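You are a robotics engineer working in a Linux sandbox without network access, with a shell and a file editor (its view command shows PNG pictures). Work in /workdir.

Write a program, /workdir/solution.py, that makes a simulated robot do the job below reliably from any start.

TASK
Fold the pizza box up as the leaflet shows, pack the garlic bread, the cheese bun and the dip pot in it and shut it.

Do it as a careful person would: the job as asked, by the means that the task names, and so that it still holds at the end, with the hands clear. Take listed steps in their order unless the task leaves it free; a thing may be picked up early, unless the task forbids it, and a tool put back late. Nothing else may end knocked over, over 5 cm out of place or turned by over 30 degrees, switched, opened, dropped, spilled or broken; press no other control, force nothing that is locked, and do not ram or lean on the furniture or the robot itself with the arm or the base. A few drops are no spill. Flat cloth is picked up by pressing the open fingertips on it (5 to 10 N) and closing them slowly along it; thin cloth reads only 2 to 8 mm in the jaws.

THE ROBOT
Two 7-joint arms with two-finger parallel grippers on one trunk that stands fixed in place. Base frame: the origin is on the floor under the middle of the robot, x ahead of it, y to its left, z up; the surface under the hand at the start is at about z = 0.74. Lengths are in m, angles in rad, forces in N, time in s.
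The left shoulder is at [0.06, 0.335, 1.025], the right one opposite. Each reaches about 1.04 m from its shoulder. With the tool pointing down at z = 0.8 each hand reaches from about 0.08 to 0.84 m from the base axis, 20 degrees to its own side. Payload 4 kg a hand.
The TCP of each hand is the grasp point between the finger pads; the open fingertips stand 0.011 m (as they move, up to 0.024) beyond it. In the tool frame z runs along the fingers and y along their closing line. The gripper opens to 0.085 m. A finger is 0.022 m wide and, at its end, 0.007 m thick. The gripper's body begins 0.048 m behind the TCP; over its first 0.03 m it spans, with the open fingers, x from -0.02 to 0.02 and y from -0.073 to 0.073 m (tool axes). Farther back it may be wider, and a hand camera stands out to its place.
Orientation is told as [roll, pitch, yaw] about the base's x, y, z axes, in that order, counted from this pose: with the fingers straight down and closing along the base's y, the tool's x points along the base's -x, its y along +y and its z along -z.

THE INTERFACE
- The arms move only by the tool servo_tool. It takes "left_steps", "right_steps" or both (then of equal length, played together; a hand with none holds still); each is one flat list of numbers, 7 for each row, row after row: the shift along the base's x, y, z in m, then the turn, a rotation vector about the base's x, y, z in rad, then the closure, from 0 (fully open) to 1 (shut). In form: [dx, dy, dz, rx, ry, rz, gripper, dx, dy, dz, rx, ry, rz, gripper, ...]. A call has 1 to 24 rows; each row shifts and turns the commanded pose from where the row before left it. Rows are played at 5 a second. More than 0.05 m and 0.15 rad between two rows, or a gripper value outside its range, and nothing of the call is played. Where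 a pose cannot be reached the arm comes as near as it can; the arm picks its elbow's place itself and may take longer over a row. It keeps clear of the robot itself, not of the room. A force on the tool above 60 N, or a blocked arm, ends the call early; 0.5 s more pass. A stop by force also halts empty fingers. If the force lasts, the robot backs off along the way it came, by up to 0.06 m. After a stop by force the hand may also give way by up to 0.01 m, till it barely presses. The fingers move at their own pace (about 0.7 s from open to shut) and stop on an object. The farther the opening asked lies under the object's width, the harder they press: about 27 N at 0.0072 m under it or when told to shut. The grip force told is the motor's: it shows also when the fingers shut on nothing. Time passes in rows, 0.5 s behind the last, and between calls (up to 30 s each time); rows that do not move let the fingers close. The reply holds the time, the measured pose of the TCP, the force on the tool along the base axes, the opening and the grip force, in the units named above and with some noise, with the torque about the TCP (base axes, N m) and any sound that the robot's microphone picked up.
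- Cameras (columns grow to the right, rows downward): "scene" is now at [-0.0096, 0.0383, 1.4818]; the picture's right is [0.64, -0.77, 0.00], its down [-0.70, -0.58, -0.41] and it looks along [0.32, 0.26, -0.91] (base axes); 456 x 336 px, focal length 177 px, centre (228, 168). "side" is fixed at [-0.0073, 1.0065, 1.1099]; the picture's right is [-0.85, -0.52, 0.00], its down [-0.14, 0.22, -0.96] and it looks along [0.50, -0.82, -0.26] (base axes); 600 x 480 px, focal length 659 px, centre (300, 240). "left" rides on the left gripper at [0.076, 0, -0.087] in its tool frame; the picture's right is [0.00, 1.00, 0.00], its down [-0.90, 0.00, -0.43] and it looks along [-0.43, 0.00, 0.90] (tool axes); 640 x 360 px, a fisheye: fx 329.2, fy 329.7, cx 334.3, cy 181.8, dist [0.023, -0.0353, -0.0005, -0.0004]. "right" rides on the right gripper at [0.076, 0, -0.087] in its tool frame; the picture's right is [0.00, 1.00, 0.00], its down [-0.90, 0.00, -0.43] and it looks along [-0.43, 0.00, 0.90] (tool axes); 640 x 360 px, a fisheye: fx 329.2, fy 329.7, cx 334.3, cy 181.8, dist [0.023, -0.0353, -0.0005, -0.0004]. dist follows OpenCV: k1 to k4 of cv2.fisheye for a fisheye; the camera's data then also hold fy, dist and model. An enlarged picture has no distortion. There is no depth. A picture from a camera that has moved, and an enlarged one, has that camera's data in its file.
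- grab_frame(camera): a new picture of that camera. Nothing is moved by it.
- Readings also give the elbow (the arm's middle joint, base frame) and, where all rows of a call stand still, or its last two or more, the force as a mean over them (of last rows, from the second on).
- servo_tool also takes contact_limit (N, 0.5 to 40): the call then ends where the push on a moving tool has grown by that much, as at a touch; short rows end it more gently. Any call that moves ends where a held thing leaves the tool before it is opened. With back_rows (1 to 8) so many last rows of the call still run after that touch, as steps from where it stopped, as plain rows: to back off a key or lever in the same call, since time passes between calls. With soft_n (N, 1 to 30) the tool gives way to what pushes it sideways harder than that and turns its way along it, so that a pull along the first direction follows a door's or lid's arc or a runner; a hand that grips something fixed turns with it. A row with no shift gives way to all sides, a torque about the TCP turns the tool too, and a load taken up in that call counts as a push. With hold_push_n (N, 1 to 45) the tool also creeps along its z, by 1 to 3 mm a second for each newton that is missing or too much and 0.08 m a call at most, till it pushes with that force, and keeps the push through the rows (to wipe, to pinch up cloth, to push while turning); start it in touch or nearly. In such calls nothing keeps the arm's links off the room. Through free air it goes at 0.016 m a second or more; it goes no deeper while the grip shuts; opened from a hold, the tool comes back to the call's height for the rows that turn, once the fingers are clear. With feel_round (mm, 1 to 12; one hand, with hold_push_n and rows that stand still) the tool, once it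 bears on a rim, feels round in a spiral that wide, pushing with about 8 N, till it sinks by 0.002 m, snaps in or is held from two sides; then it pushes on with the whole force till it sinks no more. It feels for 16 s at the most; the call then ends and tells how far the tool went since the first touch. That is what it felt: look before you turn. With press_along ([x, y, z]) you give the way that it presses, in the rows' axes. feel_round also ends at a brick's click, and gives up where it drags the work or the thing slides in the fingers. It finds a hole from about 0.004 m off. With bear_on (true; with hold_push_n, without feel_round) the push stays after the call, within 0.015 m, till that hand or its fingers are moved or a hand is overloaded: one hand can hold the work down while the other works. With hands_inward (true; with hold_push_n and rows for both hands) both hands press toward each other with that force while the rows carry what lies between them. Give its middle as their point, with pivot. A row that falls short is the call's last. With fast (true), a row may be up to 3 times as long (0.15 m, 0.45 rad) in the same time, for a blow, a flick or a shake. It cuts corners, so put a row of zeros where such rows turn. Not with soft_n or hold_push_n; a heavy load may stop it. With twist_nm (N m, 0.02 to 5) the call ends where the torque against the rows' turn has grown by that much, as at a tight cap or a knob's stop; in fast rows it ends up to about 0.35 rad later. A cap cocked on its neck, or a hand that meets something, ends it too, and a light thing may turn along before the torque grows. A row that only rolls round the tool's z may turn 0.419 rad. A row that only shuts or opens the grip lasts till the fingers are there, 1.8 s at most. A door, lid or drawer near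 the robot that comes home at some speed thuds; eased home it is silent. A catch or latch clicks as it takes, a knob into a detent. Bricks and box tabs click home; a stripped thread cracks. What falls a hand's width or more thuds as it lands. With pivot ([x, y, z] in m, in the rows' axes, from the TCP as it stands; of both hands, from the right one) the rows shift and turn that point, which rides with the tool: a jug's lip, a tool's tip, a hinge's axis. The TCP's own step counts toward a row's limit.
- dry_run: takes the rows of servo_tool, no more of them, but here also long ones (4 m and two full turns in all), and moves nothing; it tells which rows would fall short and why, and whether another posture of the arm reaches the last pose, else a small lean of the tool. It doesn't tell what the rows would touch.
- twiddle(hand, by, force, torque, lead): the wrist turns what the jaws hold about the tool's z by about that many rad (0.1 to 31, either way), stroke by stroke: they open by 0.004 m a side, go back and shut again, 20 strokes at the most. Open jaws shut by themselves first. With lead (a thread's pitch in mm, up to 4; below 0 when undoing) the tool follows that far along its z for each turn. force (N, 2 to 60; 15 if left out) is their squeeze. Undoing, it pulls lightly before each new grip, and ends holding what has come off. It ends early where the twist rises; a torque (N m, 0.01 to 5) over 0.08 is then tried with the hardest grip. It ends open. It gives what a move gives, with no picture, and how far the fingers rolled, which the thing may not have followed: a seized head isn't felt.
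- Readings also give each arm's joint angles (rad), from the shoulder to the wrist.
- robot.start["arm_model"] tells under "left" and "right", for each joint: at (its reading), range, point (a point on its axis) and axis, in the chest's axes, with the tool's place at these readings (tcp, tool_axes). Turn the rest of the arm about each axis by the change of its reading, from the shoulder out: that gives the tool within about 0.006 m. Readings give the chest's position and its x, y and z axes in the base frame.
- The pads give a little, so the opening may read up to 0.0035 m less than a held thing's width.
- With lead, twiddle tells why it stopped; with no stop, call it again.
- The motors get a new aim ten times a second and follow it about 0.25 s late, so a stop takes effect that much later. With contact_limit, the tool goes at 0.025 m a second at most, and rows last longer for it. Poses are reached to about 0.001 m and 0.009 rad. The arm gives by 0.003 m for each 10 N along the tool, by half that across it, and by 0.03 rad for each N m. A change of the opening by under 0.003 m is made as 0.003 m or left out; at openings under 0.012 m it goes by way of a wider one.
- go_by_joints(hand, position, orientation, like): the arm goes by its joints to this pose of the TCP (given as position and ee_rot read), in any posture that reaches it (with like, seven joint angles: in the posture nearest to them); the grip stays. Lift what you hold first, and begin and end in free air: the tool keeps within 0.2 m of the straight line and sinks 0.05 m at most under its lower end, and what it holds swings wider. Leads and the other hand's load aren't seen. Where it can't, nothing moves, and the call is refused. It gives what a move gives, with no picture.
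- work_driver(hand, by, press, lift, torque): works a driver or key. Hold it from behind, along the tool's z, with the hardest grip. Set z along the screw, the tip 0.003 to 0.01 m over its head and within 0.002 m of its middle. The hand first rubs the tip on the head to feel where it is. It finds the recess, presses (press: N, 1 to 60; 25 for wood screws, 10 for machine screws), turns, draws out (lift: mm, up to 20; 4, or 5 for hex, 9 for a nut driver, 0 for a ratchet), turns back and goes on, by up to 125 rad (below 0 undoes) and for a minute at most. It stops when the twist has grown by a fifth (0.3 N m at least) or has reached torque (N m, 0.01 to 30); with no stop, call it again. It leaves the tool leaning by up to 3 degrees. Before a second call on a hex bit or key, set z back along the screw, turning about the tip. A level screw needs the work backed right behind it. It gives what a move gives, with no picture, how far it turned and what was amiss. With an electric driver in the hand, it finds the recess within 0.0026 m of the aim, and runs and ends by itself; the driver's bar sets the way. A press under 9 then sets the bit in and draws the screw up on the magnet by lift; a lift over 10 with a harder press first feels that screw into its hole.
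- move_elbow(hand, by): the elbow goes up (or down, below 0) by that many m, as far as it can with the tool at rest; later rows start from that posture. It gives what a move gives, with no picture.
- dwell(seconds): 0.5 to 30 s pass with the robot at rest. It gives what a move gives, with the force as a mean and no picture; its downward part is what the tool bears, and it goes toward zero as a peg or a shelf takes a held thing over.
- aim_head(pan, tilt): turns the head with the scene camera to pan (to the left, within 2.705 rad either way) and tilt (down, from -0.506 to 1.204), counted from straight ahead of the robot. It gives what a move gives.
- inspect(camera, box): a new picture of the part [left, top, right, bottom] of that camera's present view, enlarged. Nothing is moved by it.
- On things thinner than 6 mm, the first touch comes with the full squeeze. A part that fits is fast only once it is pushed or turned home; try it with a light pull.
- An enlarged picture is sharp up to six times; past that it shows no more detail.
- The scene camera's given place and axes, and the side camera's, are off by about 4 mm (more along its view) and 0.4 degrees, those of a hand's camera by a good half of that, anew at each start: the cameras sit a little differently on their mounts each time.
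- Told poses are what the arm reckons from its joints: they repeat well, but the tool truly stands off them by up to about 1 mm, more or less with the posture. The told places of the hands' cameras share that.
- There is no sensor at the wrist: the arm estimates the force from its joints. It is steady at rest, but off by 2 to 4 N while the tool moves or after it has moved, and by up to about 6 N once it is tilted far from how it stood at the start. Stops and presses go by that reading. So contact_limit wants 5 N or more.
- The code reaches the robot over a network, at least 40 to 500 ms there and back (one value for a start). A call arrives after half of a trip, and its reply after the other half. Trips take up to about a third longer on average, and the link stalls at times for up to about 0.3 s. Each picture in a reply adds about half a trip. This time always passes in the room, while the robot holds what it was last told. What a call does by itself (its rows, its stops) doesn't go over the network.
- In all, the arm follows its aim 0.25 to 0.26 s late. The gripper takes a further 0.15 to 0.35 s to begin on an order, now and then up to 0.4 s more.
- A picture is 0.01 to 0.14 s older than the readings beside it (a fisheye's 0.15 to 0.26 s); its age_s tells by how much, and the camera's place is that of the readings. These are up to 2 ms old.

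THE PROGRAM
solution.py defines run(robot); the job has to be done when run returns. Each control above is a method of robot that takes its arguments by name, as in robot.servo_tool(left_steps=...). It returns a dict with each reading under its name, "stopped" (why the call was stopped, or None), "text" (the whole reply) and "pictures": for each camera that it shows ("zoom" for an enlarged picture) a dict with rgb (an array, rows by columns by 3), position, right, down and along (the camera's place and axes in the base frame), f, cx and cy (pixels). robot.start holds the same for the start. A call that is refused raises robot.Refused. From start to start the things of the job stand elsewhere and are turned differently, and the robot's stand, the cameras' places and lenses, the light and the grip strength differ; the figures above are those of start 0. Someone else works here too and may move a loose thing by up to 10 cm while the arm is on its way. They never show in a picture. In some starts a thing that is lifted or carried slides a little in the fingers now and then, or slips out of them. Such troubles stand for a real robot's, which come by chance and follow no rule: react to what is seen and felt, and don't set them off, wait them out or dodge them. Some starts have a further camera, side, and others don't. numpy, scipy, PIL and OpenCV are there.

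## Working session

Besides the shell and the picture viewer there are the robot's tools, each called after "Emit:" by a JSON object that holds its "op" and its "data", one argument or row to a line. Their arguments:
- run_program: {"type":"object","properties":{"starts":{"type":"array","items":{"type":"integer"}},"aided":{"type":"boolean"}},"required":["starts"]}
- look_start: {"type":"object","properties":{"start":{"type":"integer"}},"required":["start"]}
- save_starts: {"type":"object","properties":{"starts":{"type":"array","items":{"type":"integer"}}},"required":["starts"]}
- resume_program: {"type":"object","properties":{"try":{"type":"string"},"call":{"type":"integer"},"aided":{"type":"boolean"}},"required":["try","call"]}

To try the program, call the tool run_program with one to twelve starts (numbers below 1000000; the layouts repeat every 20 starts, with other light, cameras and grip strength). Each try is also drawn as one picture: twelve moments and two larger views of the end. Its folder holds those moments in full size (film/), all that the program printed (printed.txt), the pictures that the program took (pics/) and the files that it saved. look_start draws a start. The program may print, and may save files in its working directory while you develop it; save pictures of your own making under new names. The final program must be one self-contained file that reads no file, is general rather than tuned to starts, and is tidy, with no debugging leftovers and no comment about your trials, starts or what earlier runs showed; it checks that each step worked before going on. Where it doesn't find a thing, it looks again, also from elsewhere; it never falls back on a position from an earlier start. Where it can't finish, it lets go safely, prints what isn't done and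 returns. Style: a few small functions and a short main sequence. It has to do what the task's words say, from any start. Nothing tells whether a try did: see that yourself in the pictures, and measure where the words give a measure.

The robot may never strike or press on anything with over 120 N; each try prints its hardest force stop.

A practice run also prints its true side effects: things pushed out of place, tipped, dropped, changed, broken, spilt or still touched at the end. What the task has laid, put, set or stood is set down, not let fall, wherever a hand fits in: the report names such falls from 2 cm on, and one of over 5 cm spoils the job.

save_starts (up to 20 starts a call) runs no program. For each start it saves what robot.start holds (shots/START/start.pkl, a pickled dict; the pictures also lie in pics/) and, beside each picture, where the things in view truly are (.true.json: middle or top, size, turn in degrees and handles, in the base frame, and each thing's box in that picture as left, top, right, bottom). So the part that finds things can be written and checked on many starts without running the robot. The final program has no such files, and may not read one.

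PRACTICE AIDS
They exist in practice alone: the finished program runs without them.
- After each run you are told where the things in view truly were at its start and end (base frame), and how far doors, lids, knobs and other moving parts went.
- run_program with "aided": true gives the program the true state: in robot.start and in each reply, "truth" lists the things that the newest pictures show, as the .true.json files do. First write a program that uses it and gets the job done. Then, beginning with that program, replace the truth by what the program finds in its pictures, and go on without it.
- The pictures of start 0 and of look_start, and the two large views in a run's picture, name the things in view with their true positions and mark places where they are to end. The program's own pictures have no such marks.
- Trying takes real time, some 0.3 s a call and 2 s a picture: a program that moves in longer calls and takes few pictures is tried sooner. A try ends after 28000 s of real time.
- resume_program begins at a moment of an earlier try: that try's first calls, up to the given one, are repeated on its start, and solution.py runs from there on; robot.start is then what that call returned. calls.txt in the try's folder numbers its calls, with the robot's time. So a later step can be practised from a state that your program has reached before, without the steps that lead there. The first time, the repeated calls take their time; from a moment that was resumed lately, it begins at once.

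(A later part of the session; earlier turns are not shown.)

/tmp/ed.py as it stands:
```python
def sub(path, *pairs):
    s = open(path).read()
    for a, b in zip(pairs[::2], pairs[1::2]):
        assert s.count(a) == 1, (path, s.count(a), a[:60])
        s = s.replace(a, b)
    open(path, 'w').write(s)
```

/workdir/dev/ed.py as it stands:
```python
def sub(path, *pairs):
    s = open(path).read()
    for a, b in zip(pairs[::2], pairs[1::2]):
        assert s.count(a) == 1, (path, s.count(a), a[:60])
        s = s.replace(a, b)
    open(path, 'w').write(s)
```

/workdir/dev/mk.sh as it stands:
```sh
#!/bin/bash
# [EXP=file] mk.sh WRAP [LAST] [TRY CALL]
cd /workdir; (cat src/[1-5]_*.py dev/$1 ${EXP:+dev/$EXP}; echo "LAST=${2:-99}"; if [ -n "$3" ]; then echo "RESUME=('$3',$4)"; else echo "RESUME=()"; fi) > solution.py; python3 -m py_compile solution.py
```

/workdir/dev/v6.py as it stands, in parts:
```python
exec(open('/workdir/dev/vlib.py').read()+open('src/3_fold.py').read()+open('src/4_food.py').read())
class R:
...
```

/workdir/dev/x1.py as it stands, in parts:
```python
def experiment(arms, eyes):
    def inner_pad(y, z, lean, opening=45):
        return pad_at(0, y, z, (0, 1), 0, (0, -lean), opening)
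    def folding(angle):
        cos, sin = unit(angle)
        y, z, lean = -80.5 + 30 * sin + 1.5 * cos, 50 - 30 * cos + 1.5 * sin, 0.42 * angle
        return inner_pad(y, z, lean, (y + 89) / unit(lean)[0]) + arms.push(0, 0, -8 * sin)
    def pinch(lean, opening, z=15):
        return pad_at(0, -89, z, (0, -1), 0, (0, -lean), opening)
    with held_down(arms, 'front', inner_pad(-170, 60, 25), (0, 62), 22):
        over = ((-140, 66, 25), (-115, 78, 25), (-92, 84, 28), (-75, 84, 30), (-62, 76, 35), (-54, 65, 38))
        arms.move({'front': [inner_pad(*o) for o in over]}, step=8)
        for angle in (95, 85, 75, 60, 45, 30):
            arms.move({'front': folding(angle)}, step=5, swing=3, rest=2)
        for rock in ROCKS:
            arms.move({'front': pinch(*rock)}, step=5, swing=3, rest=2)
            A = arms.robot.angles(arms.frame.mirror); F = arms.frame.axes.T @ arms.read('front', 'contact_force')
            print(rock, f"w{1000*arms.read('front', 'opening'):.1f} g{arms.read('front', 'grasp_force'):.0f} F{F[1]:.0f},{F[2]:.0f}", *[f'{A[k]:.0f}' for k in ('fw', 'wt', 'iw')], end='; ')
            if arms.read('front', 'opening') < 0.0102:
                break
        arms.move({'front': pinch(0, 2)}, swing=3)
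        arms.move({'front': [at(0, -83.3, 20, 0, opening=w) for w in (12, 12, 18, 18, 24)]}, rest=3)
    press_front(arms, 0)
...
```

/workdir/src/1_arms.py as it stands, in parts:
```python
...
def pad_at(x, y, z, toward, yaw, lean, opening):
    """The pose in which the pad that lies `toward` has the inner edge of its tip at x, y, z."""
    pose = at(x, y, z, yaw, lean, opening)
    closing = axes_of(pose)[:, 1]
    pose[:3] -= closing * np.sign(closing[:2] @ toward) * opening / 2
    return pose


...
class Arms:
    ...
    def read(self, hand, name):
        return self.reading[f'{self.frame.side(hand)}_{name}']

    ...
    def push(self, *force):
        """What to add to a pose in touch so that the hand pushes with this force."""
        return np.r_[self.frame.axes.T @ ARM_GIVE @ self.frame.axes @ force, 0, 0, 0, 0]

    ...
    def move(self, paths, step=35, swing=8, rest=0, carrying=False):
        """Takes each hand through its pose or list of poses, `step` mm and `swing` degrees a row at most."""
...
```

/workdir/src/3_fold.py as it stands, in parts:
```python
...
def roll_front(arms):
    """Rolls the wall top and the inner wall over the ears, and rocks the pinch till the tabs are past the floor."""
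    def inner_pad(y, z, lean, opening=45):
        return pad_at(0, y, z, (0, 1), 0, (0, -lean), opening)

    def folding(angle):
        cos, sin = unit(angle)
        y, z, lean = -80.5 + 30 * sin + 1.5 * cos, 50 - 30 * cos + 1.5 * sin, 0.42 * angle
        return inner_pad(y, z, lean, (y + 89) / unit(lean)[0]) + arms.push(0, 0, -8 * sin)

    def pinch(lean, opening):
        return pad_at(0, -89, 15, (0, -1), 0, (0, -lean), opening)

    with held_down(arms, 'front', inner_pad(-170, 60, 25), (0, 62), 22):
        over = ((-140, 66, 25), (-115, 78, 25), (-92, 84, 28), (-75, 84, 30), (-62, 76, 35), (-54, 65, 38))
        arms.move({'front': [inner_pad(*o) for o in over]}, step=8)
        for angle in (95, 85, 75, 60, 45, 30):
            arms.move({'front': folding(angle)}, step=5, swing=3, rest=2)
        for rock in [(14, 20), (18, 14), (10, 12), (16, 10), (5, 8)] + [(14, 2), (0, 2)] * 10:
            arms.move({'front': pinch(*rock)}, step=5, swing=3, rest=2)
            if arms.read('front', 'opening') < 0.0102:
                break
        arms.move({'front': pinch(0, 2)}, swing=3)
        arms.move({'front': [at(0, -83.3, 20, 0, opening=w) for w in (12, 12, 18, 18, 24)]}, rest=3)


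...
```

Emit:
{"op": "resume_program", "data": {
  "try": "085_start109",
  "call": 215,
  "aided": true
}}

```text
start 109: the program ran to its end; ended at 594 s after 37 calls; force stops 0; side effects: none; picture: runs/086_start109/film.png
truly, at the start (base frame, m): pizza box middle [0.588, -0.084, 0.741], turned -170.0 degrees; garlic bread middle [0.438, 0.129, 0.751], turned -83.0 degrees; pizza box inside top [0.588, -0.086, 0.743], turned -170.0 degrees; cheese bun middle [0.421, -0.037, 0.753], turned 175.0 degrees; dip pot middle [0.438, -0.249, 0.753], turned 177.0 degrees; pizza box right lid wing middle [0.532, -0.317, 0.741], turned to 0.0 degrees (shut 90.0, open 0.0); pizza box lid middle [0.626, -0.297, 0.741], turned to 0.0 degrees (shut 90.0, open 0.0); pizza box lid flap middle [0.644, -0.396, 0.741], turned to 0.0 degrees (shut 90.0, open 0.0); pizza box right back ear middle [0.503, -0.211, 0.741], turned to 0.0 degrees (shut 90.0, open 0.0); pizza box inner wall middle [0.559, 0.078, 0.741], turned to 0.0 degrees (shut 90.0, open 0.0); pizza box wall top middle [0.563, 0.052, 0.741], turned to -0.0 degrees (shut 90.0, open 0.0); pizza box back wall middle [0.607, -0.193, 0.741], turned to -0.0 degrees (shut 90.0, open 0.0); pizza box front wall middle [0.568, 0.025, 0.741], turned to -0.0 degrees (shut 90.0, open 0.0); pizza box right front ear middle [0.464, 0.008, 0.741], turned to -0.0 degrees (shut 90.0, open 0.0); pizza box left lid wing middle [0.721, -0.283, 0.741], turned to 0.0 degrees (shut 90.0, open 0.0); pizza box left front ear middle [0.672, 0.045, 0.741], turned to -0.0 degrees (shut 90.0, open 0.0)
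truly, at the end (base frame, m): pizza box middle [0.539, 0.083, 0.742], turned -179.0 degrees; garlic bread middle [0.468, 0.385, 0.751], turned -179.0 degrees; pizza box inside top [0.539, 0.081, 0.743], turned -179.0 degrees; cheese bun middle [0.576, 0.385, 0.753], turned 175.0 degrees; dip pot middle [0.424, 0.465, 0.753], turned 177.0 degrees; pizza box lid flap middle [0.547, -0.234, 0.742], turned to 0.0 degrees (shut 90.0, open 0.0); pizza box wall top middle [0.536, 0.198, 0.783], turned to 52.4 degrees (shut 90.0, open 0.0); pizza box inner wall middle [0.537, 0.174, 0.792], turned to 60.6 degrees (shut 90.0, open 0.0); pizza box front wall middle [0.537, 0.184, 0.761], turned to 52.4 degrees (shut 90.0, open 0.0); pizza box left front ear middle [0.591, 0.168, 0.767], turned to 89.6 degrees (shut 90.0, open 0.0); pizza box right front ear middle [0.483, 0.165, 0.767], turned to 89.6 degrees (shut 90.0, open 0.0); pizza box lid middle [0.545, -0.133, 0.741], turned to 0.0 degrees (shut 90.0, open 0.0); pizza box left lid wing middle [0.641, -0.134, 0.742], turned to 0.1 degrees (shut 90.0, open 0.0); pizza box right lid wing middle [0.449, -0.139, 0.742], turned to 0.0 degrees (shut 90.0, open 0.0); pizza box left side middle [0.622, 0.085, 0.766], turned to 86.6 degrees (shut 90.0, open 0.0); pizza box right side middle [0.456, 0.081, 0.766], turned to 86.7 degrees (shut 90.0, open 0.0)
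truly, parts that move: pizza box right lid wing turns from 90 (shut) to 0 (open) degrees: 0 at the start, 0 to 0 on the way, 0 at the end; pizza box lid turns from 90 (shut) to 0 (open) degrees: 0 at the start, -0.2 to 0 on the way, 0 at the end; pizza box lid flap turns from 90 (shut) to 0 (open) degrees: 0 at the start, 0 to 0 on the way, 0 at the end; pizza box right back ear turns from 90 (shut) to 0 (open) degrees: 0 at the start, -34.8 to 0 on the way, -15.4 at the end; pizza box inner wall turns from 90 (shut) to 0 (open) degrees: 0 at the start, 0 to 103.4 on the way, 60.6 at the end; pizza box wall top turns from 90 (shut) to 0 (open) degrees: -0 at the start, -0 to 98.6 on the way, 52.4 at the end; pizza box back wall turns from 90 (shut) to 0 (open) degrees: -0 at the start, -0 to 0.7 on the way, -0 at the end; pizza box front wall turns from 90 (shut) to 0 (open) degrees: -0 at the start, -0 to 90.7 on the way, 52.4 at the end
!222 stopped in row 5 (left hand): HTL; !226 stopped in row 3 (left hand): HTL; (14, 20, 15) w22.1 g4 F1,-1 90 98 59; (18, 14, 15) w20.7 g13 F4,1 89 97 62; (10, 12, 15) w20.0 g19 F4,3 89 97 62; (16, 10, 15) w17.9 g15 F3,4 89 86 78; (5, 8, 15) w17.7 g14 F4,8 89 86 78; (14, 2, 20) w15.6 g21 F7,-1 89 78 90; (0, 2, 23) w15.2 g21 F3,-1 89 78 90; (14, 2, 20) w14.7 g20 F6,3 89 66 103; (0, 2, 23) w12.4 g21 F4,-3 89 72 102; (14, 2, 20) w14.7 g21 F5,6 89 66 103; (0, 2, 23) w12.4 g20 F2,1 89 71 103; (14, 2, 20) w14.7 g21 F6,6 89 66 103; (0, 2, 23) w12.4 g20 F3,-0 89 72 102; (14, 2, 20) w14.7 g21 F7,6 89 67 102; (0, 2, 23) w12.4 g21 F3,2 89 72 102;
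```

```bash
cd /workdir && sed -i 's/^ROCKS.*/ROCKS = [(14, 20, 15), (18, 14, 15), (10, 12, 15), (16, 10, 15), (5, 8, 15)] + [(14, 2, 15), (14, 24, 15), (0, 24, 7), (0, 2, 7)] + [(10, 2, 9), (0, 2, 9)] * 4/' dev/x1.py && EXP=x1.py dev/mk.sh wrap1.py 99 085_start109 215
```

```text
(no output)
```

```bash
cd /workdir && sed -i 's/^ROCKS.*/ROCKS = [(14, 26, 6), (14, 20, 6), (18, 14, 6), (10, 12, 7), (16, 10, 7), (5, 8, 9)] + [(14, 2, 9), (0, 2, 11)] * 5/' dev/x1.py && EXP=x1.py dev/mk.sh wrap1.py 99 085_start109 215; tail -4 solution.py
```

```text
    press_front(arms, 0)
ROCKS = [(14, 26, 6), (14, 20, 6), (18, 14, 6), (10, 12, 7), (16, 10, 7), (5, 8, 9)] + [(14, 2, 9), (0, 2, 11)] * 5
LAST=99
RESUME=('085_start109',215)
```

Emit:
{"op": "resume_program", "data": {
  "try": "085_start109",
  "call": 215,
  "aided": true
}}

```text
start 109: the program ran to its end; ended at 591 s after 35 calls; force stops 0; side effects: none; picture: runs/087_start109/film.png
truly, at the start (base frame, m): pizza box middle [0.588, -0.084, 0.741], turned -170.0 degrees; garlic bread middle [0.438, 0.129, 0.751], turned -83.0 degrees; pizza box inside top [0.588, -0.086, 0.743], turned -170.0 degrees; cheese bun middle [0.421, -0.037, 0.753], turned 175.0 degrees; dip pot middle [0.438, -0.249, 0.753], turned 177.0 degrees; pizza box right lid wing middle [0.532, -0.317, 0.741], turned to 0.0 degrees (shut 90.0, open 0.0); pizza box lid middle [0.626, -0.297, 0.741], turned to 0.0 degrees (shut 90.0, open 0.0); pizza box lid flap middle [0.644, -0.396, 0.741], turned to 0.0 degrees (shut 90.0, open 0.0); pizza box right back ear middle [0.503, -0.211, 0.741], turned to 0.0 degrees (shut 90.0, open 0.0); pizza box inner wall middle [0.559, 0.078, 0.741], turned to 0.0 degrees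 (shut 90.0, open 0.0); pizza box wall top middle [0.563, 0.052, 0.741], turned to -0.0 degrees (shut 90.0, open 0.0); pizza box back wall middle [0.607, -0.193, 0.741], turned to -0.0 degrees (shut 90.0, open 0.0); pizza box front wall middle [0.568, 0.025, 0.741], turned to -0.0 degrees (shut 90.0, open 0.0); pizza box right front ear middle [0.464, 0.008, 0.741], turned to -0.0 degrees (shut 90.0, open 0.0); pizza box left lid wing middle [0.721, -0.283, 0.741], turned to 0.0 degrees (shut 90.0, open 0.0); pizza box left front ear middle [0.672, 0.045, 0.741], turned to -0.0 degrees (shut 90.0, open 0.0)
truly, at the end (base frame, m): pizza box middle [0.54, 0.084, 0.742], turned -178.0 degrees; garlic bread middle [0.468, 0.385, 0.751], turned -179.0 degrees; pizza box inside top [0.54, 0.082, 0.743], turned -178.0 degrees; cheese bun middle [0.576, 0.385, 0.753], turned 175.0 degrees; dip pot middle [0.424, 0.465, 0.753], turned 177.0 degrees; pizza box lid flap middle [0.55, -0.233, 0.742], turned to 0.0 degrees (shut 90.0, open 0.0); pizza box wall top middle [0.538, 0.167, 0.79], turned to 89.2 degrees (shut 90.0, open 0.0); pizza box front wall middle [0.538, 0.171, 0.766], turned to 89.4 degrees (shut 90.0, open 0.0); pizza box inner wall middle [0.538, 0.164, 0.766], turned to 89.9 degrees (shut 90.0, open 0.0); pizza box left front ear middle [0.59, 0.169, 0.766], turned to 89.6 degrees (shut 90.0, open 0.0); pizza box right front ear middle [0.485, 0.166, 0.766], turned to 89.6 degrees (shut 90.0, open 0.0); pizza box lid middle [0.547, -0.132, 0.742], turned to -0.1 degrees (shut 90.0, open 0.0); pizza box right lid wing middle [0.452, -0.138, 0.742], turned to 0.0 degrees (shut 90.0, open 0.0); pizza box left lid wing middle [0.643, -0.132, 0.742], turned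 to 0.1 degrees (shut 90.0, open 0.0); pizza box left side middle [0.622, 0.086, 0.766], turned to 89.2 degrees (shut 90.0, open 0.0); pizza box right side middle [0.459, 0.081, 0.766], turned to 89.2 degrees (shut 90.0, open 0.0)
truly, parts that move: pizza box right lid wing turns from 90 (shut) to 0 (open) degrees: 0 at the start, 0 to 0 on the way, 0 at the end; pizza box lid turns from 90 (shut) to 0 (open) degrees: 0 at the start, -0.3 to 0 on the way, -0.1 at the end; pizza box lid flap turns from 90 (shut) to 0 (open) degrees: 0 at the start, 0 to 0 on the way, 0 at the end; pizza box right back ear turns from 90 (shut) to 0 (open) degrees: 0 at the start, -15.5 to 0 on the way, -15.4 at the end; pizza box inner wall turns from 90 (shut) to 0 (open) degrees: 0 at the start, 0 to 109 on the way, 89.9 at the end; pizza box wall top turns from 90 (shut) to 0 (open) degrees: -0 at the start, -0 to 98.5 on the way, 89.2 at the end; pizza box back wall turns from 90 (shut) to 0 (open) degrees: -0 at the start, -0 to 0.2 on the way, 0.1 at the end; pizza box front wall turns from 90 (shut) to 0 (open) degrees: -0 at the start, -0 to 90.7 on the way, 89.4 at the end
!224 stopped in row 5 (left hand): HTL; (14, 26, 6) w26.5 g1 F1,3 90 98 57; (14, 20, 6) w24.4 g10 F3,3 89 97 61; (18, 14, 6) w22.3 g16 F6,2 89 89 73; (10, 12, 7) w21.2 g18 F4,4 89 89 74; (16, 10, 7) w18.9 g21 F8,4 89 80 87; (5, 8, 9) w17.7 g21 F5,7 89 80 88; (14, 2, 9) w17.3 g21 F9,8 89 72 97; (0, 2, 11) w14.7 g19 F4,5 89 73 99; (14, 2, 9) w16.8 g21 F9,7 89 69 100; (0, 2, 11) w14.0 g17 F4,4 89 72 101; (14, 2, 9) w17.3 g21 F7,6 89 69 100; (0, 2, 11) w12.9 g15 F4,7 89 70 104; (14, 2, 9) w16.8 g21 F8,6 89 68 102; (0, 2, 11) w9.2 g12 F4,5 90 71 109; !247 heard: click, click;
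```

```bash
cd /workdir && python3 - <<'E'
s=open('dev/x1.py').read()
s=s.replace("def pinch(lean, opening, z=15):\n        return pad_at(0, -89, z, (0, -1), 0, (0, -lean), opening)","def pinch(lean, opening, z=15, out=0):\n        return pad_at(0, -89, z, (0, -1), 0, (0, -lean), opening) + arms.push(0, -out, 0)")
s=s.replace("(0, 62), 22):","(0, 62), 25) as pin:")
s=s.replace("arms.move({'front': pinch(*rock)}, step=5","arms.move({'front': pinch(*rock), 'lid': pin + arms.push(0, rock[3], 0)}, step=5")
s=s.replace("arms.move({'front': pinch(0, 2)}, swing=3)","arms.move({'front': pinch(0, 2), 'lid': pin}, swing=3)")
s=s[:s.index('ROCKS = ')]+"ROCKS = [(14, 20, 8, 0), (18, 14, 8, 0), (5, 10, 10, 5), (14, 2, 10, 5)] + [(0, 2, 12, 14), (10, 2, 12, 8)] * 5\n"
open('dev/x1.py','w').write(s)
E
EXP=x1.py dev/mk.sh wrap1.py 99 085_start109 215
```

```text
(no output)
```

Emit:
{"op": "resume_program", "data": {
  "try": "085_start109",
  "call": 215,
  "aided": true
}}

```text
start 109: the program ran to its end; ended at 589 s after 34 calls; force stops 0; side effects: none; picture: runs/088_start109/film.png
truly, at the start (base frame, m): pizza box middle [0.588, -0.084, 0.741], turned -170.0 degrees; garlic bread middle [0.438, 0.129, 0.751], turned -83.0 degrees; pizza box inside top [0.588, -0.086, 0.743], turned -170.0 degrees; cheese bun middle [0.421, -0.037, 0.753], turned 175.0 degrees; dip pot middle [0.438, -0.249, 0.753], turned 177.0 degrees; pizza box right lid wing middle [0.532, -0.317, 0.741], turned to 0.0 degrees (shut 90.0, open 0.0); pizza box lid middle [0.626, -0.297, 0.741], turned to 0.0 degrees (shut 90.0, open 0.0); pizza box lid flap middle [0.644, -0.396, 0.741], turned to 0.0 degrees (shut 90.0, open 0.0); pizza box right back ear middle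 [0.503, -0.211, 0.741], turned to 0.0 degrees (shut 90.0, open 0.0); pizza box inner wall middle [0.559, 0.078, 0.741], turned to 0.0 degrees (shut 90.0, open 0.0); pizza box wall top middle [0.563, 0.052, 0.741], turned to -0.0 degrees (shut 90.0, open 0.0); pizza box back wall middle [0.607, -0.193, 0.741], turned to -0.0 degrees (shut 90.0, open 0.0); pizza box front wall middle [0.568, 0.025, 0.741], turned to -0.0 degrees (shut 90.0, open 0.0); pizza box right front ear middle [0.464, 0.008, 0.741], turned to -0.0 degrees (shut 90.0, open 0.0); pizza box left lid wing middle [0.721, -0.283, 0.741], turned to 0.0 degrees (shut 90.0, open 0.0); pizza box left front ear middle [0.672, 0.045, 0.741], turned to -0.0 degrees (shut 90.0, open 0.0)
truly, at the end (base frame, m): pizza box middle [0.539, 0.082, 0.742], turned -178.0 degrees; garlic bread middle [0.468, 0.385, 0.751], turned -179.0 degrees; pizza box inside top [0.539, 0.081, 0.743], turned -178.0 degrees; cheese bun middle [0.576, 0.385, 0.753], turned 175.0 degrees; dip pot middle [0.424, 0.465, 0.753], turned 177.0 degrees; pizza box lid flap middle [0.547, -0.235, 0.742], turned to 0.0 degrees (shut 90.0, open 0.0); pizza box wall top middle [0.536, 0.197, 0.783], turned to 51.6 degrees (shut 90.0, open 0.0); pizza box inner wall middle [0.536, 0.174, 0.792], turned to 62.3 degrees (shut 90.0, open 0.0); pizza box front wall middle [0.536, 0.184, 0.761], turned to 52.3 degrees (shut 90.0, open 0.0); pizza box left front ear middle [0.59, 0.167, 0.767], turned to 89.5 degrees (shut 90.0, open 0.0); pizza box right front ear middle [0.483, 0.164, 0.767], turned to 89.5 degrees (shut 90.0, open 0.0); pizza box lid middle [0.545, -0.134, 0.741], turned to 0.0 degrees (shut 90.0, open 0.0); pizza box left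 lid wing middle [0.64, -0.134, 0.742], turned to 0.1 degrees (shut 90.0, open 0.0); pizza box right lid wing middle [0.449, -0.14, 0.742], turned to 0.0 degrees (shut 90.0, open 0.0); pizza box left side middle [0.622, 0.085, 0.766], turned to 86.6 degrees (shut 90.0, open 0.0); pizza box right side middle [0.456, 0.08, 0.766], turned to 86.7 degrees (shut 90.0, open 0.0)
truly, parts that move: pizza box right lid wing turns from 90 (shut) to 0 (open) degrees: 0 at the start, 0 to 0 on the way, 0 at the end; pizza box lid turns from 90 (shut) to 0 (open) degrees: 0 at the start, -0.1 to 0 on the way, 0 at the end; pizza box lid flap turns from 90 (shut) to 0 (open) degrees: 0 at the start, 0 to 0 on the way, 0 at the end; pizza box right back ear turns from 90 (shut) to 0 (open) degrees: 0 at the start, -15.5 to 0 on the way, -15.4 at the end; pizza box inner wall turns from 90 (shut) to 0 (open) degrees: 0 at the start, 0 to 106.2 on the way, 62.3 at the end; pizza box wall top turns from 90 (shut) to 0 (open) degrees: -0 at the start, -0 to 98.4 on the way, 51.6 at the end; pizza box back wall turns from 90 (shut) to 0 (open) degrees: -0 at the start, -0 to 0.1 on the way, -0 at the end; pizza box front wall turns from 90 (shut) to 0 (open) degrees: -0 at the start, -0 to 90.7 on the way, 52.3 at the end
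(14, 20, 8, 0) w22.8 g5 F-0,12 90 98 58; (18, 14, 8, 0) w21.6 g16 F2,9 89 96 63; (5, 10, 10, 5) w20.7 g19 F5,11 89 96 63; (14, 2, 10, 5) w20.5 g19 F12,8 89 93 68; (0, 2, 12, 14) w19.6 g18 F18,8 89 92 69; (10, 2, 12, 8) w17.9 g14 F11,8 89 85 80; (0, 2, 12, 14) w17.7 g13 F14,8 89 84 81; (10, 2, 12, 8) w14.5 g20 F10,11 89 74 98; (0, 2, 12, 14) w14.0 g20 F11,11 89 74 98; (10, 2, 12, 8) w14.0 g20 F10,10 89 71 102; (0, 2, 12, 14) w13.1 g17 F12,11 89 72 102; (10, 2, 12, 8) w14.0 g18 F11,11 90 70 106; (0, 2, 12, 14) w11.5 g14 F11,8 90 70 106; (10, 2, 12, 8) w14.0 g19 F11,10 89 71 102;
```

```bash
cd /workdir && python3 - <<'E'
s=open('dev/x1.py').read()
s=s.replace("pad_at(0, -89, z, (0, -1), 0, (0, -lean), opening) + arms.push(0, -out, 0)","pad_at(0, -89 + 0.5 * min(0, lean), z, (0, -1), 0, (0, -lean), opening) + arms.push(0, -out, 0)")
s=s[:s.index('ROCKS = ')]+"ROCKS = [(14, 20, 12, 0), (20, 14, 12, 0), (0, 10, 15, 0), (18, 2, 15, 0)] + [(-10, 2, 15, 0), (12, 2, 15, 0)] * 5\n"
open('dev/x1.py','w').write(s)
E
EXP=x1.py dev/mk.sh wrap1.py 99 085_start109 215
```

```text
(no output)
```

Emit:
{"op": "resume_program", "data": {
  "try": "085_start109",
  "call": 215,
  "aided": true
}}

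```text
start 109: the program ran to its end; ended at 599 s after 34 calls; force stops 0; side effects: none; picture: runs/089_start109/film.png
truly, at the start (base frame, m): pizza box middle [0.588, -0.084, 0.741], turned -170.0 degrees; garlic bread middle [0.438, 0.129, 0.751], turned -83.0 degrees; pizza box inside top [0.588, -0.086, 0.743], turned -170.0 degrees; cheese bun middle [0.421, -0.037, 0.753], turned 175.0 degrees; dip pot middle [0.438, -0.249, 0.753], turned 177.0 degrees; pizza box right lid wing middle [0.532, -0.317, 0.741], turned to 0.0 degrees (shut 90.0, open 0.0); pizza box lid middle [0.626, -0.297, 0.741], turned to 0.0 degrees (shut 90.0, open 0.0); pizza box lid flap middle [0.644, -0.396, 0.741], turned to 0.0 degrees (shut 90.0, open 0.0); pizza box right back ear middle [0.503, -0.211, 0.741], turned to 0.0 degrees (shut 90.0, open 0.0); pizza box inner wall middle [0.559, 0.078, 0.741], turned to 0.0 degrees (shut 90.0, open 0.0); pizza box wall top middle [0.563, 0.052, 0.741], turned to -0.0 degrees (shut 90.0, open 0.0); pizza box back wall middle [0.607, -0.193, 0.741], turned to -0.0 degrees (shut 90.0, open 0.0); pizza box front wall middle [0.568, 0.025, 0.741], turned to -0.0 degrees (shut 90.0, open 0.0); pizza box right front ear middle [0.464, 0.008, 0.741], turned to -0.0 degrees (shut 90.0, open 0.0); pizza box left lid wing middle [0.721, -0.283, 0.741], turned to 0.0 degrees (shut 90.0, open 0.0); pizza box left front ear middle [0.672, 0.045, 0.741], turned to -0.0 degrees (shut 90.0, open 0.0)
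truly, at the end (base frame, m): pizza box middle [0.54, 0.081, 0.742], turned -179.0 degrees; garlic bread middle [0.468, 0.385, 0.751], turned -179.0 degrees; pizza box inside top [0.54, 0.079, 0.743], turned -179.0 degrees; cheese bun middle [0.576, 0.385, 0.753], turned 175.0 degrees; dip pot middle [0.424, 0.465, 0.753], turned 177.0 degrees; pizza box lid flap middle [0.548, -0.236, 0.742], turned to 0.0 degrees (shut 90.0, open 0.0); pizza box wall top middle [0.538, 0.164, 0.79], turned to 89.2 degrees (shut 90.0, open 0.0); pizza box front wall middle [0.538, 0.168, 0.766], turned to 89.4 degrees (shut 90.0, open 0.0); pizza box inner wall middle [0.538, 0.161, 0.766], turned to 89.9 degrees (shut 90.0, open 0.0); pizza box right front ear middle [0.485, 0.163, 0.766], turned to 89.6 degrees (shut 90.0, open 0.0); pizza box left front ear middle [0.59, 0.166, 0.766], turned to 89.6 degrees (shut 90.0, open 0.0); pizza box lid middle [0.545, -0.135, 0.741], turned to 0.0 degrees (shut 90.0, open 0.0); pizza box left lid wing middle [0.641, -0.136, 0.742], turned to 0.1 degrees (shut 90.0, open 0.0); pizza box right lid wing middle [0.45, -0.141, 0.742], turned to 0.0 degrees (shut 90.0, open 0.0); pizza box right side middle [0.458, 0.079, 0.766], turned to 89.2 degrees (shut 90.0, open 0.0); pizza box left side middle [0.622, 0.083, 0.766], turned to 89.2 degrees (shut 90.0, open 0.0)
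truly, parts that move: pizza box right lid wing turns from 90 (shut) to 0 (open) degrees: 0 at the start, 0 to 0 on the way, 0 at the end; pizza box lid turns from 90 (shut) to 0 (open) degrees: 0 at the start, -0.2 to 0 on the way, 0 at the end; pizza box lid flap turns from 90 (shut) to 0 (open) degrees: 0 at the start, 0 to 0 on the way, 0 at the end; pizza box right back ear turns from 90 (shut) to 0 (open) degrees: 0 at the start, -15.5 to 0 on the way, -15.4 at the end; pizza box inner wall turns from 90 (shut) to 0 (open) degrees: 0 at the start, 0 to 109.9 on the way, 89.9 at the end; pizza box wall top turns from 90 (shut) to 0 (open) degrees: -0 at the start, -0 to 98.3 on the way, 89.2 at the end; pizza box back wall turns from 90 (shut) to 0 (open) degrees: -0 at the start, -0 to 0.2 on the way, -0 at the end; pizza box front wall turns from 90 (shut) to 0 (open) degrees: -0 at the start, -0 to 90.7 on the way, 89.4 at the end
(14, 20, 12, 0) w22.1 g2 F1,5 90 98 58; (20, 14, 12, 0) w21.6 g14 F4,4 89 98 61; (0, 10, 15, 0) w20.0 g18 F4,10 89 97 62; (18, 2, 15, 0) w18.4 g15 F9,5 88 85 79; (-10, 2, 15, 0) w20.0 g21 F8,11 90 80 85; (12, 2, 15, 0) w14.5 g20 F7,12 90 70 108; (-10, 2, 15, 0) w13.1 g17 F6,6 90 70 110; (12, 2, 15, 0) w14.7 g20 F6,6 90 71 108; !233 heard: click, click; (-10, 2, 15, 0) w13.1 g21 F4,4 90 82 98; (12, 2, 15, 0) w15.2 g21 F8,2 89 82 98; (-10, 2, 15, 0) w13.1 g22 F5,2 90 83 97; (12, 2, 15, 0) w14.7 g21 F8,2 89 82 97; (-10, 2, 15, 0) w13.1 g21 F3,3 90 84 96; (12, 2, 15, 0) w15.2 g21 F8,0 89 83 96;
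```

```bash
cd /workdir && python3 - <<'E'
exec(open('dev/ed.py').read())
sub('src/3_fold.py', "return pad_at(0, -89, 15, (0, -1), 0, (0, -lean), opening)", "return pad_at(0, -89 + min(0, lean) / 2, 15, (0, -1), 0, (0, -lean), opening)")
sub('src/3_fold.py', "[(14, 20), (18, 14), (10, 12), (16, 10), (5, 8)] + [(14, 2), (0, 2)] * 10", "[(14, 20), (18, 14), (0, 10), (18, 2)] + [(-10, 2), (12, 2), (0, 2)] * 6")
E
dev/mk.sh wrap1.py 5
```

```text
(no output)
```

Emit:
{"op": "run_program", "data": {
  "starts": [109,24,102,16],
  "aided": true
}}

```text
start 109: the program ran to its end; ended at 585 s after 251 calls; force stops 0; side effects: none; picture: runs/090_start109/film.png
truly, at the start (base frame, m): pizza box middle [0.588, -0.084, 0.741], turned -170.0 degrees; garlic bread middle [0.438, 0.129, 0.751], turned -83.0 degrees; pizza box inside top [0.588, -0.086, 0.743], turned -170.0 degrees; cheese bun middle [0.421, -0.037, 0.753], turned 175.0 degrees; dip pot middle [0.438, -0.249, 0.753], turned 177.0 degrees; pizza box right lid wing middle [0.532, -0.317, 0.741], turned to 0.0 degrees (shut 90.0, open 0.0); pizza box lid middle [0.626, -0.297, 0.741], turned to 0.0 degrees (shut 90.0, open 0.0); pizza box lid flap middle [0.644, -0.396, 0.741], turned to 0.0 degrees (shut 90.0, open 0.0); pizza box right back ear middle [0.503, -0.211, 0.741], turned to 0.0 degrees (shut 90.0, open 0.0); pizza box inner wall middle [0.559, 0.078, 0.741], turned to 0.0 degrees (shut 90.0, open 0.0); pizza box wall top middle [0.563, 0.052, 0.741], turned to -0.0 degrees (shut 90.0, open 0.0); pizza box back wall middle [0.607, -0.193, 0.741], turned to -0.0 degrees (shut 90.0, open 0.0); pizza box front wall middle [0.568, 0.025, 0.741], turned to -0.0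 degrees (shut 90.0, open 0.0); pizza box right front ear middle [0.464, 0.008, 0.741], turned to -0.0 degrees (shut 90.0, open 0.0); pizza box left lid wing middle [0.721, -0.283, 0.741], turned to 0.0 degrees (shut 90.0, open 0.0); pizza box left front ear middle [0.672, 0.045, 0.741], turned to -0.0 degrees (shut 90.0, open 0.0)
truly, at the end (base frame, m): pizza box middle [0.542, 0.082, 0.742], turned -179.0 degrees; garlic bread middle [0.468, 0.385, 0.751], turned -179.0 degrees; pizza box inside top [0.542, 0.08, 0.743], turned -179.0 degrees; cheese bun middle [0.576, 0.385, 0.753], turned 175.0 degrees; dip pot middle [0.425, 0.465, 0.753], turned 177.0 degrees; pizza box lid flap middle [0.548, -0.235, 0.742], turned to 0.0 degrees (shut 90.0, open 0.0); pizza box wall top middle [0.541, 0.165, 0.79], turned to 88.7 degrees (shut 90.0, open 0.0); pizza box front wall middle [0.541, 0.168, 0.766], turned to 89.4 degrees (shut 90.0, open 0.0); pizza box inner wall middle [0.541, 0.161, 0.766], turned to 90.4 degrees (shut 90.0, open 0.0); pizza box left front ear middle [0.593, 0.166, 0.766], turned to 89.6 degrees (shut 90.0, open 0.0); pizza box right front ear middle [0.488, 0.164, 0.766], turned to 89.6 degrees (shut 90.0, open 0.0); pizza box lid middle [0.546, -0.135, 0.741], turned to 0.0 degrees (shut 90.0, open 0.0); pizza box right lid wing middle [0.451, -0.139, 0.742], turned to 0.0 degrees (shut 90.0, open 0.0); pizza box left lid wing middle [0.642, -0.136, 0.742], turned to 0.0 degrees (shut 90.0, open 0.0); pizza box left side middle [0.624, 0.083, 0.766], turned to 89.2 degrees (shut 90.0, open 0.0); pizza box right side middle [0.461, 0.08, 0.766], turned to 89.2 degrees (shut 90.0, open 0.0)
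truly, parts that move: pizza box right lid wing turns from 90 (shut) to 0 (open) degrees: 0 at the start, 0 to 0 on the way, 0 at the end; pizza box lid turns from 90 (shut) to 0 (open) degrees: 0 at the start, 0 to 0 on the way, 0 at the end; pizza box lid flap turns from 90 (shut) to 0 (open) degrees: 0 at the start, 0 to 0 on the way, 0 at the end; pizza box right back ear turns from 90 (shut) to 0 (open) degrees: 0 at the start, -36.5 to 0 on the way, -16.2 at the end; pizza box inner wall turns from 90 (shut) to 0 (open) degrees: 0 at the start, 0 to 108.9 on the way, 90.4 at the end; pizza box wall top turns from 90 (shut) to 0 (open) degrees: -0 at the start, -0 to 98.1 on the way, 88.7 at the end; pizza box back wall turns from 90 (shut) to 0 (open) degrees: -0 at the start, -0 to 0.3 on the way, -0 at the end; pizza box front wall turns from 90 (shut) to 0 (open) degrees: -0 at the start, -0 to 90.6 on the way, 89.4 at the end

== lay_out 0: bench [ 540.   80. -180.]; #9 d[ 46 154  10] err[  0.1 -10.    0.1]; #22 f bread 0.00 g1.3; #40 f bun 0.02 g0.8; #59 f dip 0.00 g5.3; #70 d[ 46 154  10] err[  0.2 -10.    0. ]; #78 d[ 7 17  2] err[-1.2 -8.3  0. ]; #85 err[-1.  -8.2 -0.1]; bias [-1.1  8.1  0.1] depth 1.0 err[ 0.1  0.1 -0.1]
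== raise_sides 96: #111 ns=56; #123 ns=86 nfe=-16 nbe=-15; #138 fs=61; #150 fs=88 ffe=-18 fbe=-16; 
== turn_in_front_ears 150: #162 ffe=90; #174 ns=92/81 nfe=89; #186 d[ 5 -1 -3] ns=86; #198 d[-5 -2  3] fs=88; 
== raise_front_wall 198: #215 front=41/48 top=30/16; 
== lock_front_wall 215: !226 stopped in row 3 (left hand): HTL; !236 heard: click, click; #244 front=92;

start 24: the program ran to its end; ended at 533 s after 263 calls; force stops 0; side effects: none; picture: runs/090_start24/film.png
truly, at the start (base frame, m): pizza box middle [0.573, 0.148, 0.741], turned 28.0 degrees; garlic bread middle [0.373, 0.185, 0.751], turned -73.0 degrees; pizza box inside top [0.572, 0.15, 0.743], turned 28.0 degrees; cheese bun middle [0.467, -0.105, 0.753], turned 22.0 degrees; dip pot middle [0.411, -0.246, 0.753], turned -47.0 degrees; pizza box back wall middle [0.521, 0.246, 0.741], turned to -0.0 degrees (shut 90.0, open 0.0); pizza box lid middle [0.472, 0.34, 0.741], turned to 0.0 degrees (shut 90.0, open 0.0); pizza box left back ear middle [0.428, 0.197, 0.741], turned to 0.0 degrees (shut 90.0, open 0.0); pizza box left lid wing middle [0.386, 0.298, 0.741], turned to 0.0 degrees (shut 90.0, open 0.0); pizza box right back ear middle [0.615, 0.295, 0.741], turned to 0.0 degrees (shut 90.0, open 0.0); pizza box right lid wing middle [0.555, 0.387, 0.741], turned to 0.0 degrees (shut 90.0, open 0.0); pizza box left side middle [0.479, 0.099, 0.741], turned to 0.0 degrees (shut 90.0, open 0.0); pizza box lid flap middle [0.425, 0.429, 0.741], turned to 0.0 degrees (shut 90.0, open 0.0); pizza box right side middle [0.666, 0.198, 0.741], turned to 0.0 degrees (shut 90.0, open 0.0); pizza box left front ear middle [0.532, 0.0, 0.741], turned to -0.0 degrees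 (shut 90.0, open 0.0); pizza box inner wall middle [0.65, 0.002, 0.741], turned to 0.0 degrees (shut 90.0, open 0.0)
truly, at the end (base frame, m): pizza box middle [0.498, -0.083, 0.742], turned 0.0 degrees; garlic bread middle [0.571, -0.385, 0.751], turned 0.0 degrees; pizza box inside top [0.498, -0.081, 0.743], turned 0.0 degrees; cheese bun middle [0.455, -0.385, 0.753], turned 22.0 degrees; dip pot middle [0.379, -0.385, 0.753], turned -47.0 degrees; pizza box lid flap middle [0.495, 0.234, 0.742], turned to 0.1 degrees (shut 90.0, open 0.0); pizza box wall top middle [0.498, -0.167, 0.79], turned to 89.2 degrees (shut 90.0, open 0.0); pizza box front wall middle [0.498, -0.17, 0.766], turned to 89.4 degrees (shut 90.0, open 0.0); pizza box inner wall middle [0.498, -0.163, 0.766], turned to 90.0 degrees (shut 90.0, open 0.0); pizza box left front ear middle [0.446, -0.167, 0.766], turned to 89.6 degrees (shut 90.0, open 0.0); pizza box right front ear middle [0.551, -0.166, 0.766], turned to 89.6 degrees (shut 90.0, open 0.0); pizza box lid middle [0.496, 0.133, 0.741], turned to 0.0 degrees (shut 90.0, open 0.0); pizza box right lid wing middle [0.592, 0.137, 0.742], turned to 0.0 degrees (shut 90.0, open 0.0); pizza box left lid wing middle [0.4, 0.136, 0.742], turned to 0.1 degrees (shut 90.0, open 0.0); pizza box left side middle [0.416, -0.084, 0.766], turned to 89.2 degrees (shut 90.0, open 0.0); pizza box right side middle [0.579, -0.083, 0.766], turned to 89.2 degrees (shut 90.0, open 0.0)
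truly, parts that move: pizza box back wall turns from 90 (shut) to 0 (open) degrees: -0 at the start, -0.1 to 0.6 on the way, -0 at the end; pizza box lid turns from 90 (shut) to 0 (open) degrees: 0 at the start, -0.2 to 0.1 on the way, 0 at the end; pizza box left back ear turns from 90 (shut) to 0 (open) degrees: 0 at the start, -29.8 to 0 on the way, -12.9 at the end; pizza box left lid wing turns from 90 (shut) to 0 (open) degrees: 0 at the start, 0 to 0.1 on the way, 0.1 at the end; pizza box right back ear turns from 90 (shut) to 0 (open) degrees: 0 at the start, -56 to 0 on the way, -24.9 at the end; pizza box right lid wing turns from 90 (shut) to 0 (open) degrees: 0 at the start, 0 to 0 on the way, 0 at the end; pizza box left side turns from 90 (shut) to 0 (open) degrees: 0 at the start, 0 to 147.2 on the way, 89.2 at the end; pizza box lid flap turns from 90 (shut) to 0 (open) degrees: 0 at the start, 0 to 0.1 on the way, 0.1 at the end

== lay_out 0: bench [490. -80.   0.]; #9 d[ 83 224  28] err[-1.8 -3.8  0.3]; #22 f dip 0.00 g5.2; #40 f bun 0.02 g1.4; !57 stopped in row 1 (right hand): HTL; #59 f bread 0.00 g0.9; #70 d[ 83 224  28] err[-1.8 -3.9  0.3]; #78 d[45  2  9] err[-0.7 -5.6  0.1]; #85 d[20  2  4] err[ 0.1 -5.4  0.3]; #92 d[10  1  2] err[ 0.  -5.5  0.2]; bias [ 1.1 -5.4  0.6] depth -9.0 err[-1.  -0.3 -0.3]
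== raise_sides 103: #118 ns=54; #130 ns=84 nfe=-12 nbe=-11; #145 fs=58; #157 fs=88 ffe=-24 fbe=-26; 
== turn_in_front_ears 157: #169 ffe=89; #181 nfe=92; #193 d[ 4 -1  2] ns=84; #205 d[-4 -3 -2] fs=90; 
== raise_front_wall 205: #222 front=40/48 top=32/17; 
== lock_front_wall 222: !248 heard: click, click; #256 front=92 top=90/81;

start 102: the program ran to its end; ended at 499 s after 248 calls; force stops 0; side effects: none; picture: runs/090_start102/film.png
truly, at the start (base frame, m): pizza box middle [0.633, -0.053, 0.741], turned 168.0 degrees; garlic bread middle [0.469, 0.117, 0.751], turned -92.0 degrees; pizza box inside top [0.633, -0.055, 0.743], turned 168.0 degrees; cheese bun middle [0.426, -0.019, 0.753], turned 141.0 degrees; dip pot middle [0.43, -0.161, 0.753], turned 55.0 degrees; pizza box right front ear middle [0.553, 0.078, 0.741], turned to 0.0 degrees (shut 90.0, open 0.0); pizza box right lid wing middle [0.495, -0.249, 0.741], turned to 0.0 degrees (shut 90.0, open 0.0); pizza box right back ear middle [0.508, -0.14, 0.742], turned to 0.0 degrees (shut 90.0, open 0.0); pizza box lid middle [0.59, -0.265, 0.741], turned to -0.0 degrees (shut 90.0, open 0.0); pizza box inner wall middle [0.667, 0.108, 0.741], turned to 0.0 degrees (shut 90.0, open 0.0); pizza box back wall middle [0.611, -0.162, 0.741], turned to -0.0 degrees (shut 90.0, open 0.0); pizza box wall top middle [0.661, 0.082, 0.741], turned to 0.0 degrees (shut 90.0, open 0.0); pizza box front wall middle [0.656, 0.055, 0.741], turned to -0.0 degrees (shut 90.0, open 0.0); pizza box lid flap middle [0.569, -0.364, 0.741], turned to 0.0 degrees (shut 90.0, open 0.0); pizza box right side middle [0.53, -0.032, 0.741], turned to 0.0 degrees (shut 90.0, open 0.0); pizza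 box left lid wing middle [0.683, -0.288, 0.741], turned to 0.0 degrees (shut 90.0, open 0.0)
truly, at the end (base frame, m): pizza box middle [0.542, 0.084, 0.742], turned -179.0 degrees; garlic bread middle [0.473, 0.385, 0.751], turned 180.0 degrees; pizza box inside top [0.542, 0.082, 0.743], turned -179.0 degrees; cheese bun middle [0.431, 0.455, 0.753], turned 141.0 degrees; dip pot middle [0.59, 0.385, 0.753], turned 55.0 degrees; pizza box lid flap middle [0.545, -0.233, 0.742], turned to 0.0 degrees (shut 90.0, open 0.0); pizza box wall top middle [0.541, 0.167, 0.79], turned to 88.9 degrees (shut 90.0, open 0.0); pizza box front wall middle [0.541, 0.171, 0.766], turned to 89.4 degrees (shut 90.0, open 0.0); pizza box inner wall middle [0.541, 0.164, 0.766], turned to 90.2 degrees (shut 90.0, open 0.0); pizza box right front ear middle [0.488, 0.167, 0.766], turned to 89.6 degrees (shut 90.0, open 0.0); pizza box left front ear middle [0.594, 0.168, 0.766], turned to 89.6 degrees (shut 90.0, open 0.0); pizza box lid middle [0.544, -0.132, 0.741], turned to 0.0 degrees (shut 90.0, open 0.0); pizza box right lid wing middle [0.448, -0.137, 0.742], turned to 0.0 degrees (shut 90.0, open 0.0); pizza box left lid wing middle [0.64, -0.135, 0.742], turned to 0.0 degrees (shut 90.0, open 0.0); pizza box right side middle [0.46, 0.083, 0.766], turned to 89.2 degrees (shut 90.0, open 0.0); pizza box left side middle [0.624, 0.085, 0.766], turned to 89.2 degrees (shut 90.0, open 0.0)
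truly, parts that move: pizza box right front ear turns from 90 (shut) to 0 (open) degrees: 0 at the start, -31 to 155.7 on the way, 89.6 at the end; pizza box right lid wing turns from 90 (shut) to 0 (open) degrees: 0 at the start, 0 to 0.1 on the way, 0 at the end; pizza box right back ear turns from 90 (shut) to 0 (open) degrees: 0 at the start, -30.9 to 0 on the way, -13.3 at the end; pizza box lid turns from 90 (shut) to 0 (open) degrees: -0 at the start, -0.1 to -0 on the way, 0 at the end; pizza box inner wall turns from 90 (shut) to 0 (open) degrees: 0 at the start, 0 to 105.9 on the way, 90.2 at the end; pizza box back wall turns from 90 (shut) to 0 (open) degrees: -0 at the start, -0 to 0.8 on the way, -0 at the end; pizza box wall top turns from 90 (shut) to 0 (open) degrees: 0 at the start, 0 to 98.2 on the way, 88.9 at the end; pizza box front wall turns from 90 (shut) to 0 (open) degrees: -0 at the start, -0 to 90.7 on the way, 89.4 at the end

== lay_out 0: bench [ 540.   80. -180.]; #9 d[ 98 126 -11] err[ 2.7 -7.5  0.3];   under bread [-2. -7.]
#22 f bread 0.06 g1.1;   under bun [-6.  1.]
#40 f bun 0.01 g1.5;   under dip [-5.  1.]
#59 f dip 0.00 g8.5; #70 d[ 98 126 -11] err[ 2.5 -7.6  0.3]; #78 d[24 16 -3] err[ 3.4 -5.2  0.4]; #85 d[10  3 -1] err[ 3.7 -5.   0.4]; bias [5.4 5.2 0. ] depth 7.5 err[-1.5  0.4  0.3]
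== raise_sides 96: #111 err[-2.3  0.5  0.5] ns=55 nfe=103/0; #123 err[-1.5  0.4  0.3] ns=84 nfe=-14 nbe=-12; #138 fs=62/58; #150 err[-1.8  0.6  0.4] fs=86 ffe=-12 fbe=-13; 
== turn_in_front_ears 150: #162 err[-1.6  0.4  0.2] ffe=88; #174 err[-1.8  0.6  0.2] nfe=91; #186 err[-1.7  0.3  0.3] ns=84; #198 d[-6 -2  3] err[-1.4  0.4  0.1] fs=87; 
== raise_front_wall 198: #215 err[-1.4  0.6  0.1] front=40/48 top=32/17; 
== lock_front_wall 215: !223 stopped in row 5 (left hand): HTL; !233 heard: click, click; #241 err[-1.9 -0.3  0.2] front=92; #248 err[-1.9  0.2  0.3];

start 16: the program ran to its end; ended at 494 s after 249 calls; force stops 0; side effects: none; picture: runs/090_start16/film.png
truly, at the start (base frame, m): pizza box middle [0.423, -0.126, 0.741], turned 165.0 degrees; garlic bread middle [0.322, 0.117, 0.751], turned 102.0 degrees; pizza box inside top [0.422, -0.128, 0.743], turned 165.0 degrees; cheese bun middle [0.239, -0.111, 0.753], turned -23.0 degrees; dip pot middle [0.212, -0.236, 0.753], turned 104.0 degrees; pizza box inner wall middle [0.466, 0.033, 0.741], turned to 0.0 degrees (shut 90.0, open 0.0); pizza box wall top middle [0.459, 0.007, 0.741], turned to -0.0 degrees (shut 90.0, open 0.0); pizza box front wall middle [0.452, -0.019, 0.741], turned to -0.0 degrees (shut 90.0, open 0.0); pizza box right front ear middle [0.35, 0.01, 0.741], turned to -0.0 degrees (shut 90.0, open 0.0); pizza box left front ear middle [0.554, -0.045, 0.741], turned to -0.0 degrees (shut 90.0, open 0.0); pizza box right side middle [0.321, -0.099, 0.741], turned to 0.0 degrees (shut 90.0, open 0.0); pizza box left side middle [0.525, -0.154, 0.741], turned to 0.0 degrees (shut 90.0, open 0.0); pizza box left lid wing middle [0.458, -0.363, 0.741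], turned to 0.0 degrees (shut 90.0, open 0.0); leaflet middle [0.714, -0.157, 0.873], turned -96.0 degrees; pizza box left back ear middle [0.496, -0.26, 0.741], turned to 0.0 degrees (shut 90.0, open 0.0); pizza box lid middle [0.367, -0.335, 0.741], turned to 0.0 degrees (shut 90.0, open 0.0)
truly, at the end (base frame, m): pizza box middle [0.409, 0.091, 0.742], turned -180.0 degrees; garlic bread middle [0.332, 0.385, 0.751], turned 0.0 degrees; pizza box inside top [0.409, 0.089, 0.743], turned -180.0 degrees; cheese bun middle [0.305, 0.455, 0.753], turned -23.0 degrees; dip pot middle [0.453, 0.385, 0.753], turned 104.0 degrees; pizza box lid flap middle [0.41, -0.227, 0.742], turned to 0.1 degrees (shut 90.0, open 0.0); pizza box wall top middle [0.408, 0.174, 0.789], turned to 92.4 degrees (shut 90.0, open 0.0); pizza box front wall middle [0.408, 0.177, 0.766], turned to 89.4 degrees (shut 90.0, open 0.0); pizza box inner wall middle [0.408, 0.17, 0.766], turned to 86.8 degrees (shut 90.0, open 0.0); pizza box left front ear middle [0.461, 0.174, 0.765], turned to 89.6 degrees (shut 90.0, open 0.0); pizza box right front ear middle [0.356, 0.174, 0.766], turned to 89.6 degrees (shut 90.0, open 0.0); pizza box lid middle [0.409, -0.126, 0.741], turned to 0.0 degrees (shut 90.0, open 0.0); pizza box right lid wing middle [0.314, -0.129, 0.742], turned to 0.1 degrees (shut 90.0, open 0.0); pizza box left lid wing middle [0.505, -0.129, 0.742], turned to 0.0 degrees (shut 90.0, open 0.0); pizza box left side middle [0.49, 0.091, 0.766], turned to 90.4 degrees (shut 90.0, open 0.0); pizza box right side middle [0.327, 0.09, 0.766], turned to 89.9 degrees (shut 90.0, open 0.0)
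truly, parts that move: pizza box inner wall turns from 90 (shut) to 0 (open) degrees: 0 at the start, 0 to 108.1 on the way, 86.8 at the end; pizza box wall top turns from 90 (shut) to 0 (open) degrees: -0 at the start, -0 to 98.1 on the way, 92.4 at the end; pizza box front wall turns from 90 (shut) to 0 (open) degrees: -0 at the start, -0 to 90.6 on the way, 89.4 at the end; pizza box right front ear turns from 90 (shut) to 0 (open) degrees: -0 at the start, -59.8 to 154.8 on the way, 89.6 at the end; pizza box left front ear turns from 90 (shut) to 0 (open) degrees: -0 at the start, -68.1 to 156.8 on the way, 89.6 at the end; pizza box right side turns from 90 (shut) to 0 (open) degrees: 0 at the start, 0 to 155.1 on the way, 89.9 at the end; pizza box left side turns from 90 (shut) to 0 (open) degrees: 0 at the start, 0 to 157.7 on the way, 90.4 at the end; pizza box left lid wing turns from 90 (shut) to 0 (open) degrees: 0 at the start, 0 to 0 on the way, 0 at the end

== lay_out 0: bench [ 415.   80. -180.]; #9 d[ 15 215 -15] err[ 9.1  6.8 -0.4]; #22 f bread 0.00 g1.1; #40 f bun 0.01 g1.9; #59 f dip 0.00 g8.3; #70 d[ 15 215 -15] err[ 9.   6.7 -0.4]; #78 d[11 21 -3] err[ 7.8  6.5 -0.4]; #85 d[ 5  4 -1] err[ 7.9  6.9 -0.3]; bias [ 7.6 -6.4 -0.3] depth -8.5 err[ 0.3  0.6 -0. ]
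== raise_sides 96: #111 ns=56; #123 ns=88 nfe=-28 nbe=-29; #138 fs=60; #150 fs=92 ffe=-33 fbe=-34; 
== turn_in_front_ears 150: #162 ffe=90; #174 nfe=89; #186 d[ 4  0 -2] ns=88; #198 d[-5 -2  2] fs=91; 
== raise_front_wall 198: #215 front=40/48 top=32/15; 
== lock_front_wall 215: !223 stopped in row 5 (left hand): HTL; !226 stopped in row 5 (left hand): HTL; !234 heard: click, click; #242 front=90;
```

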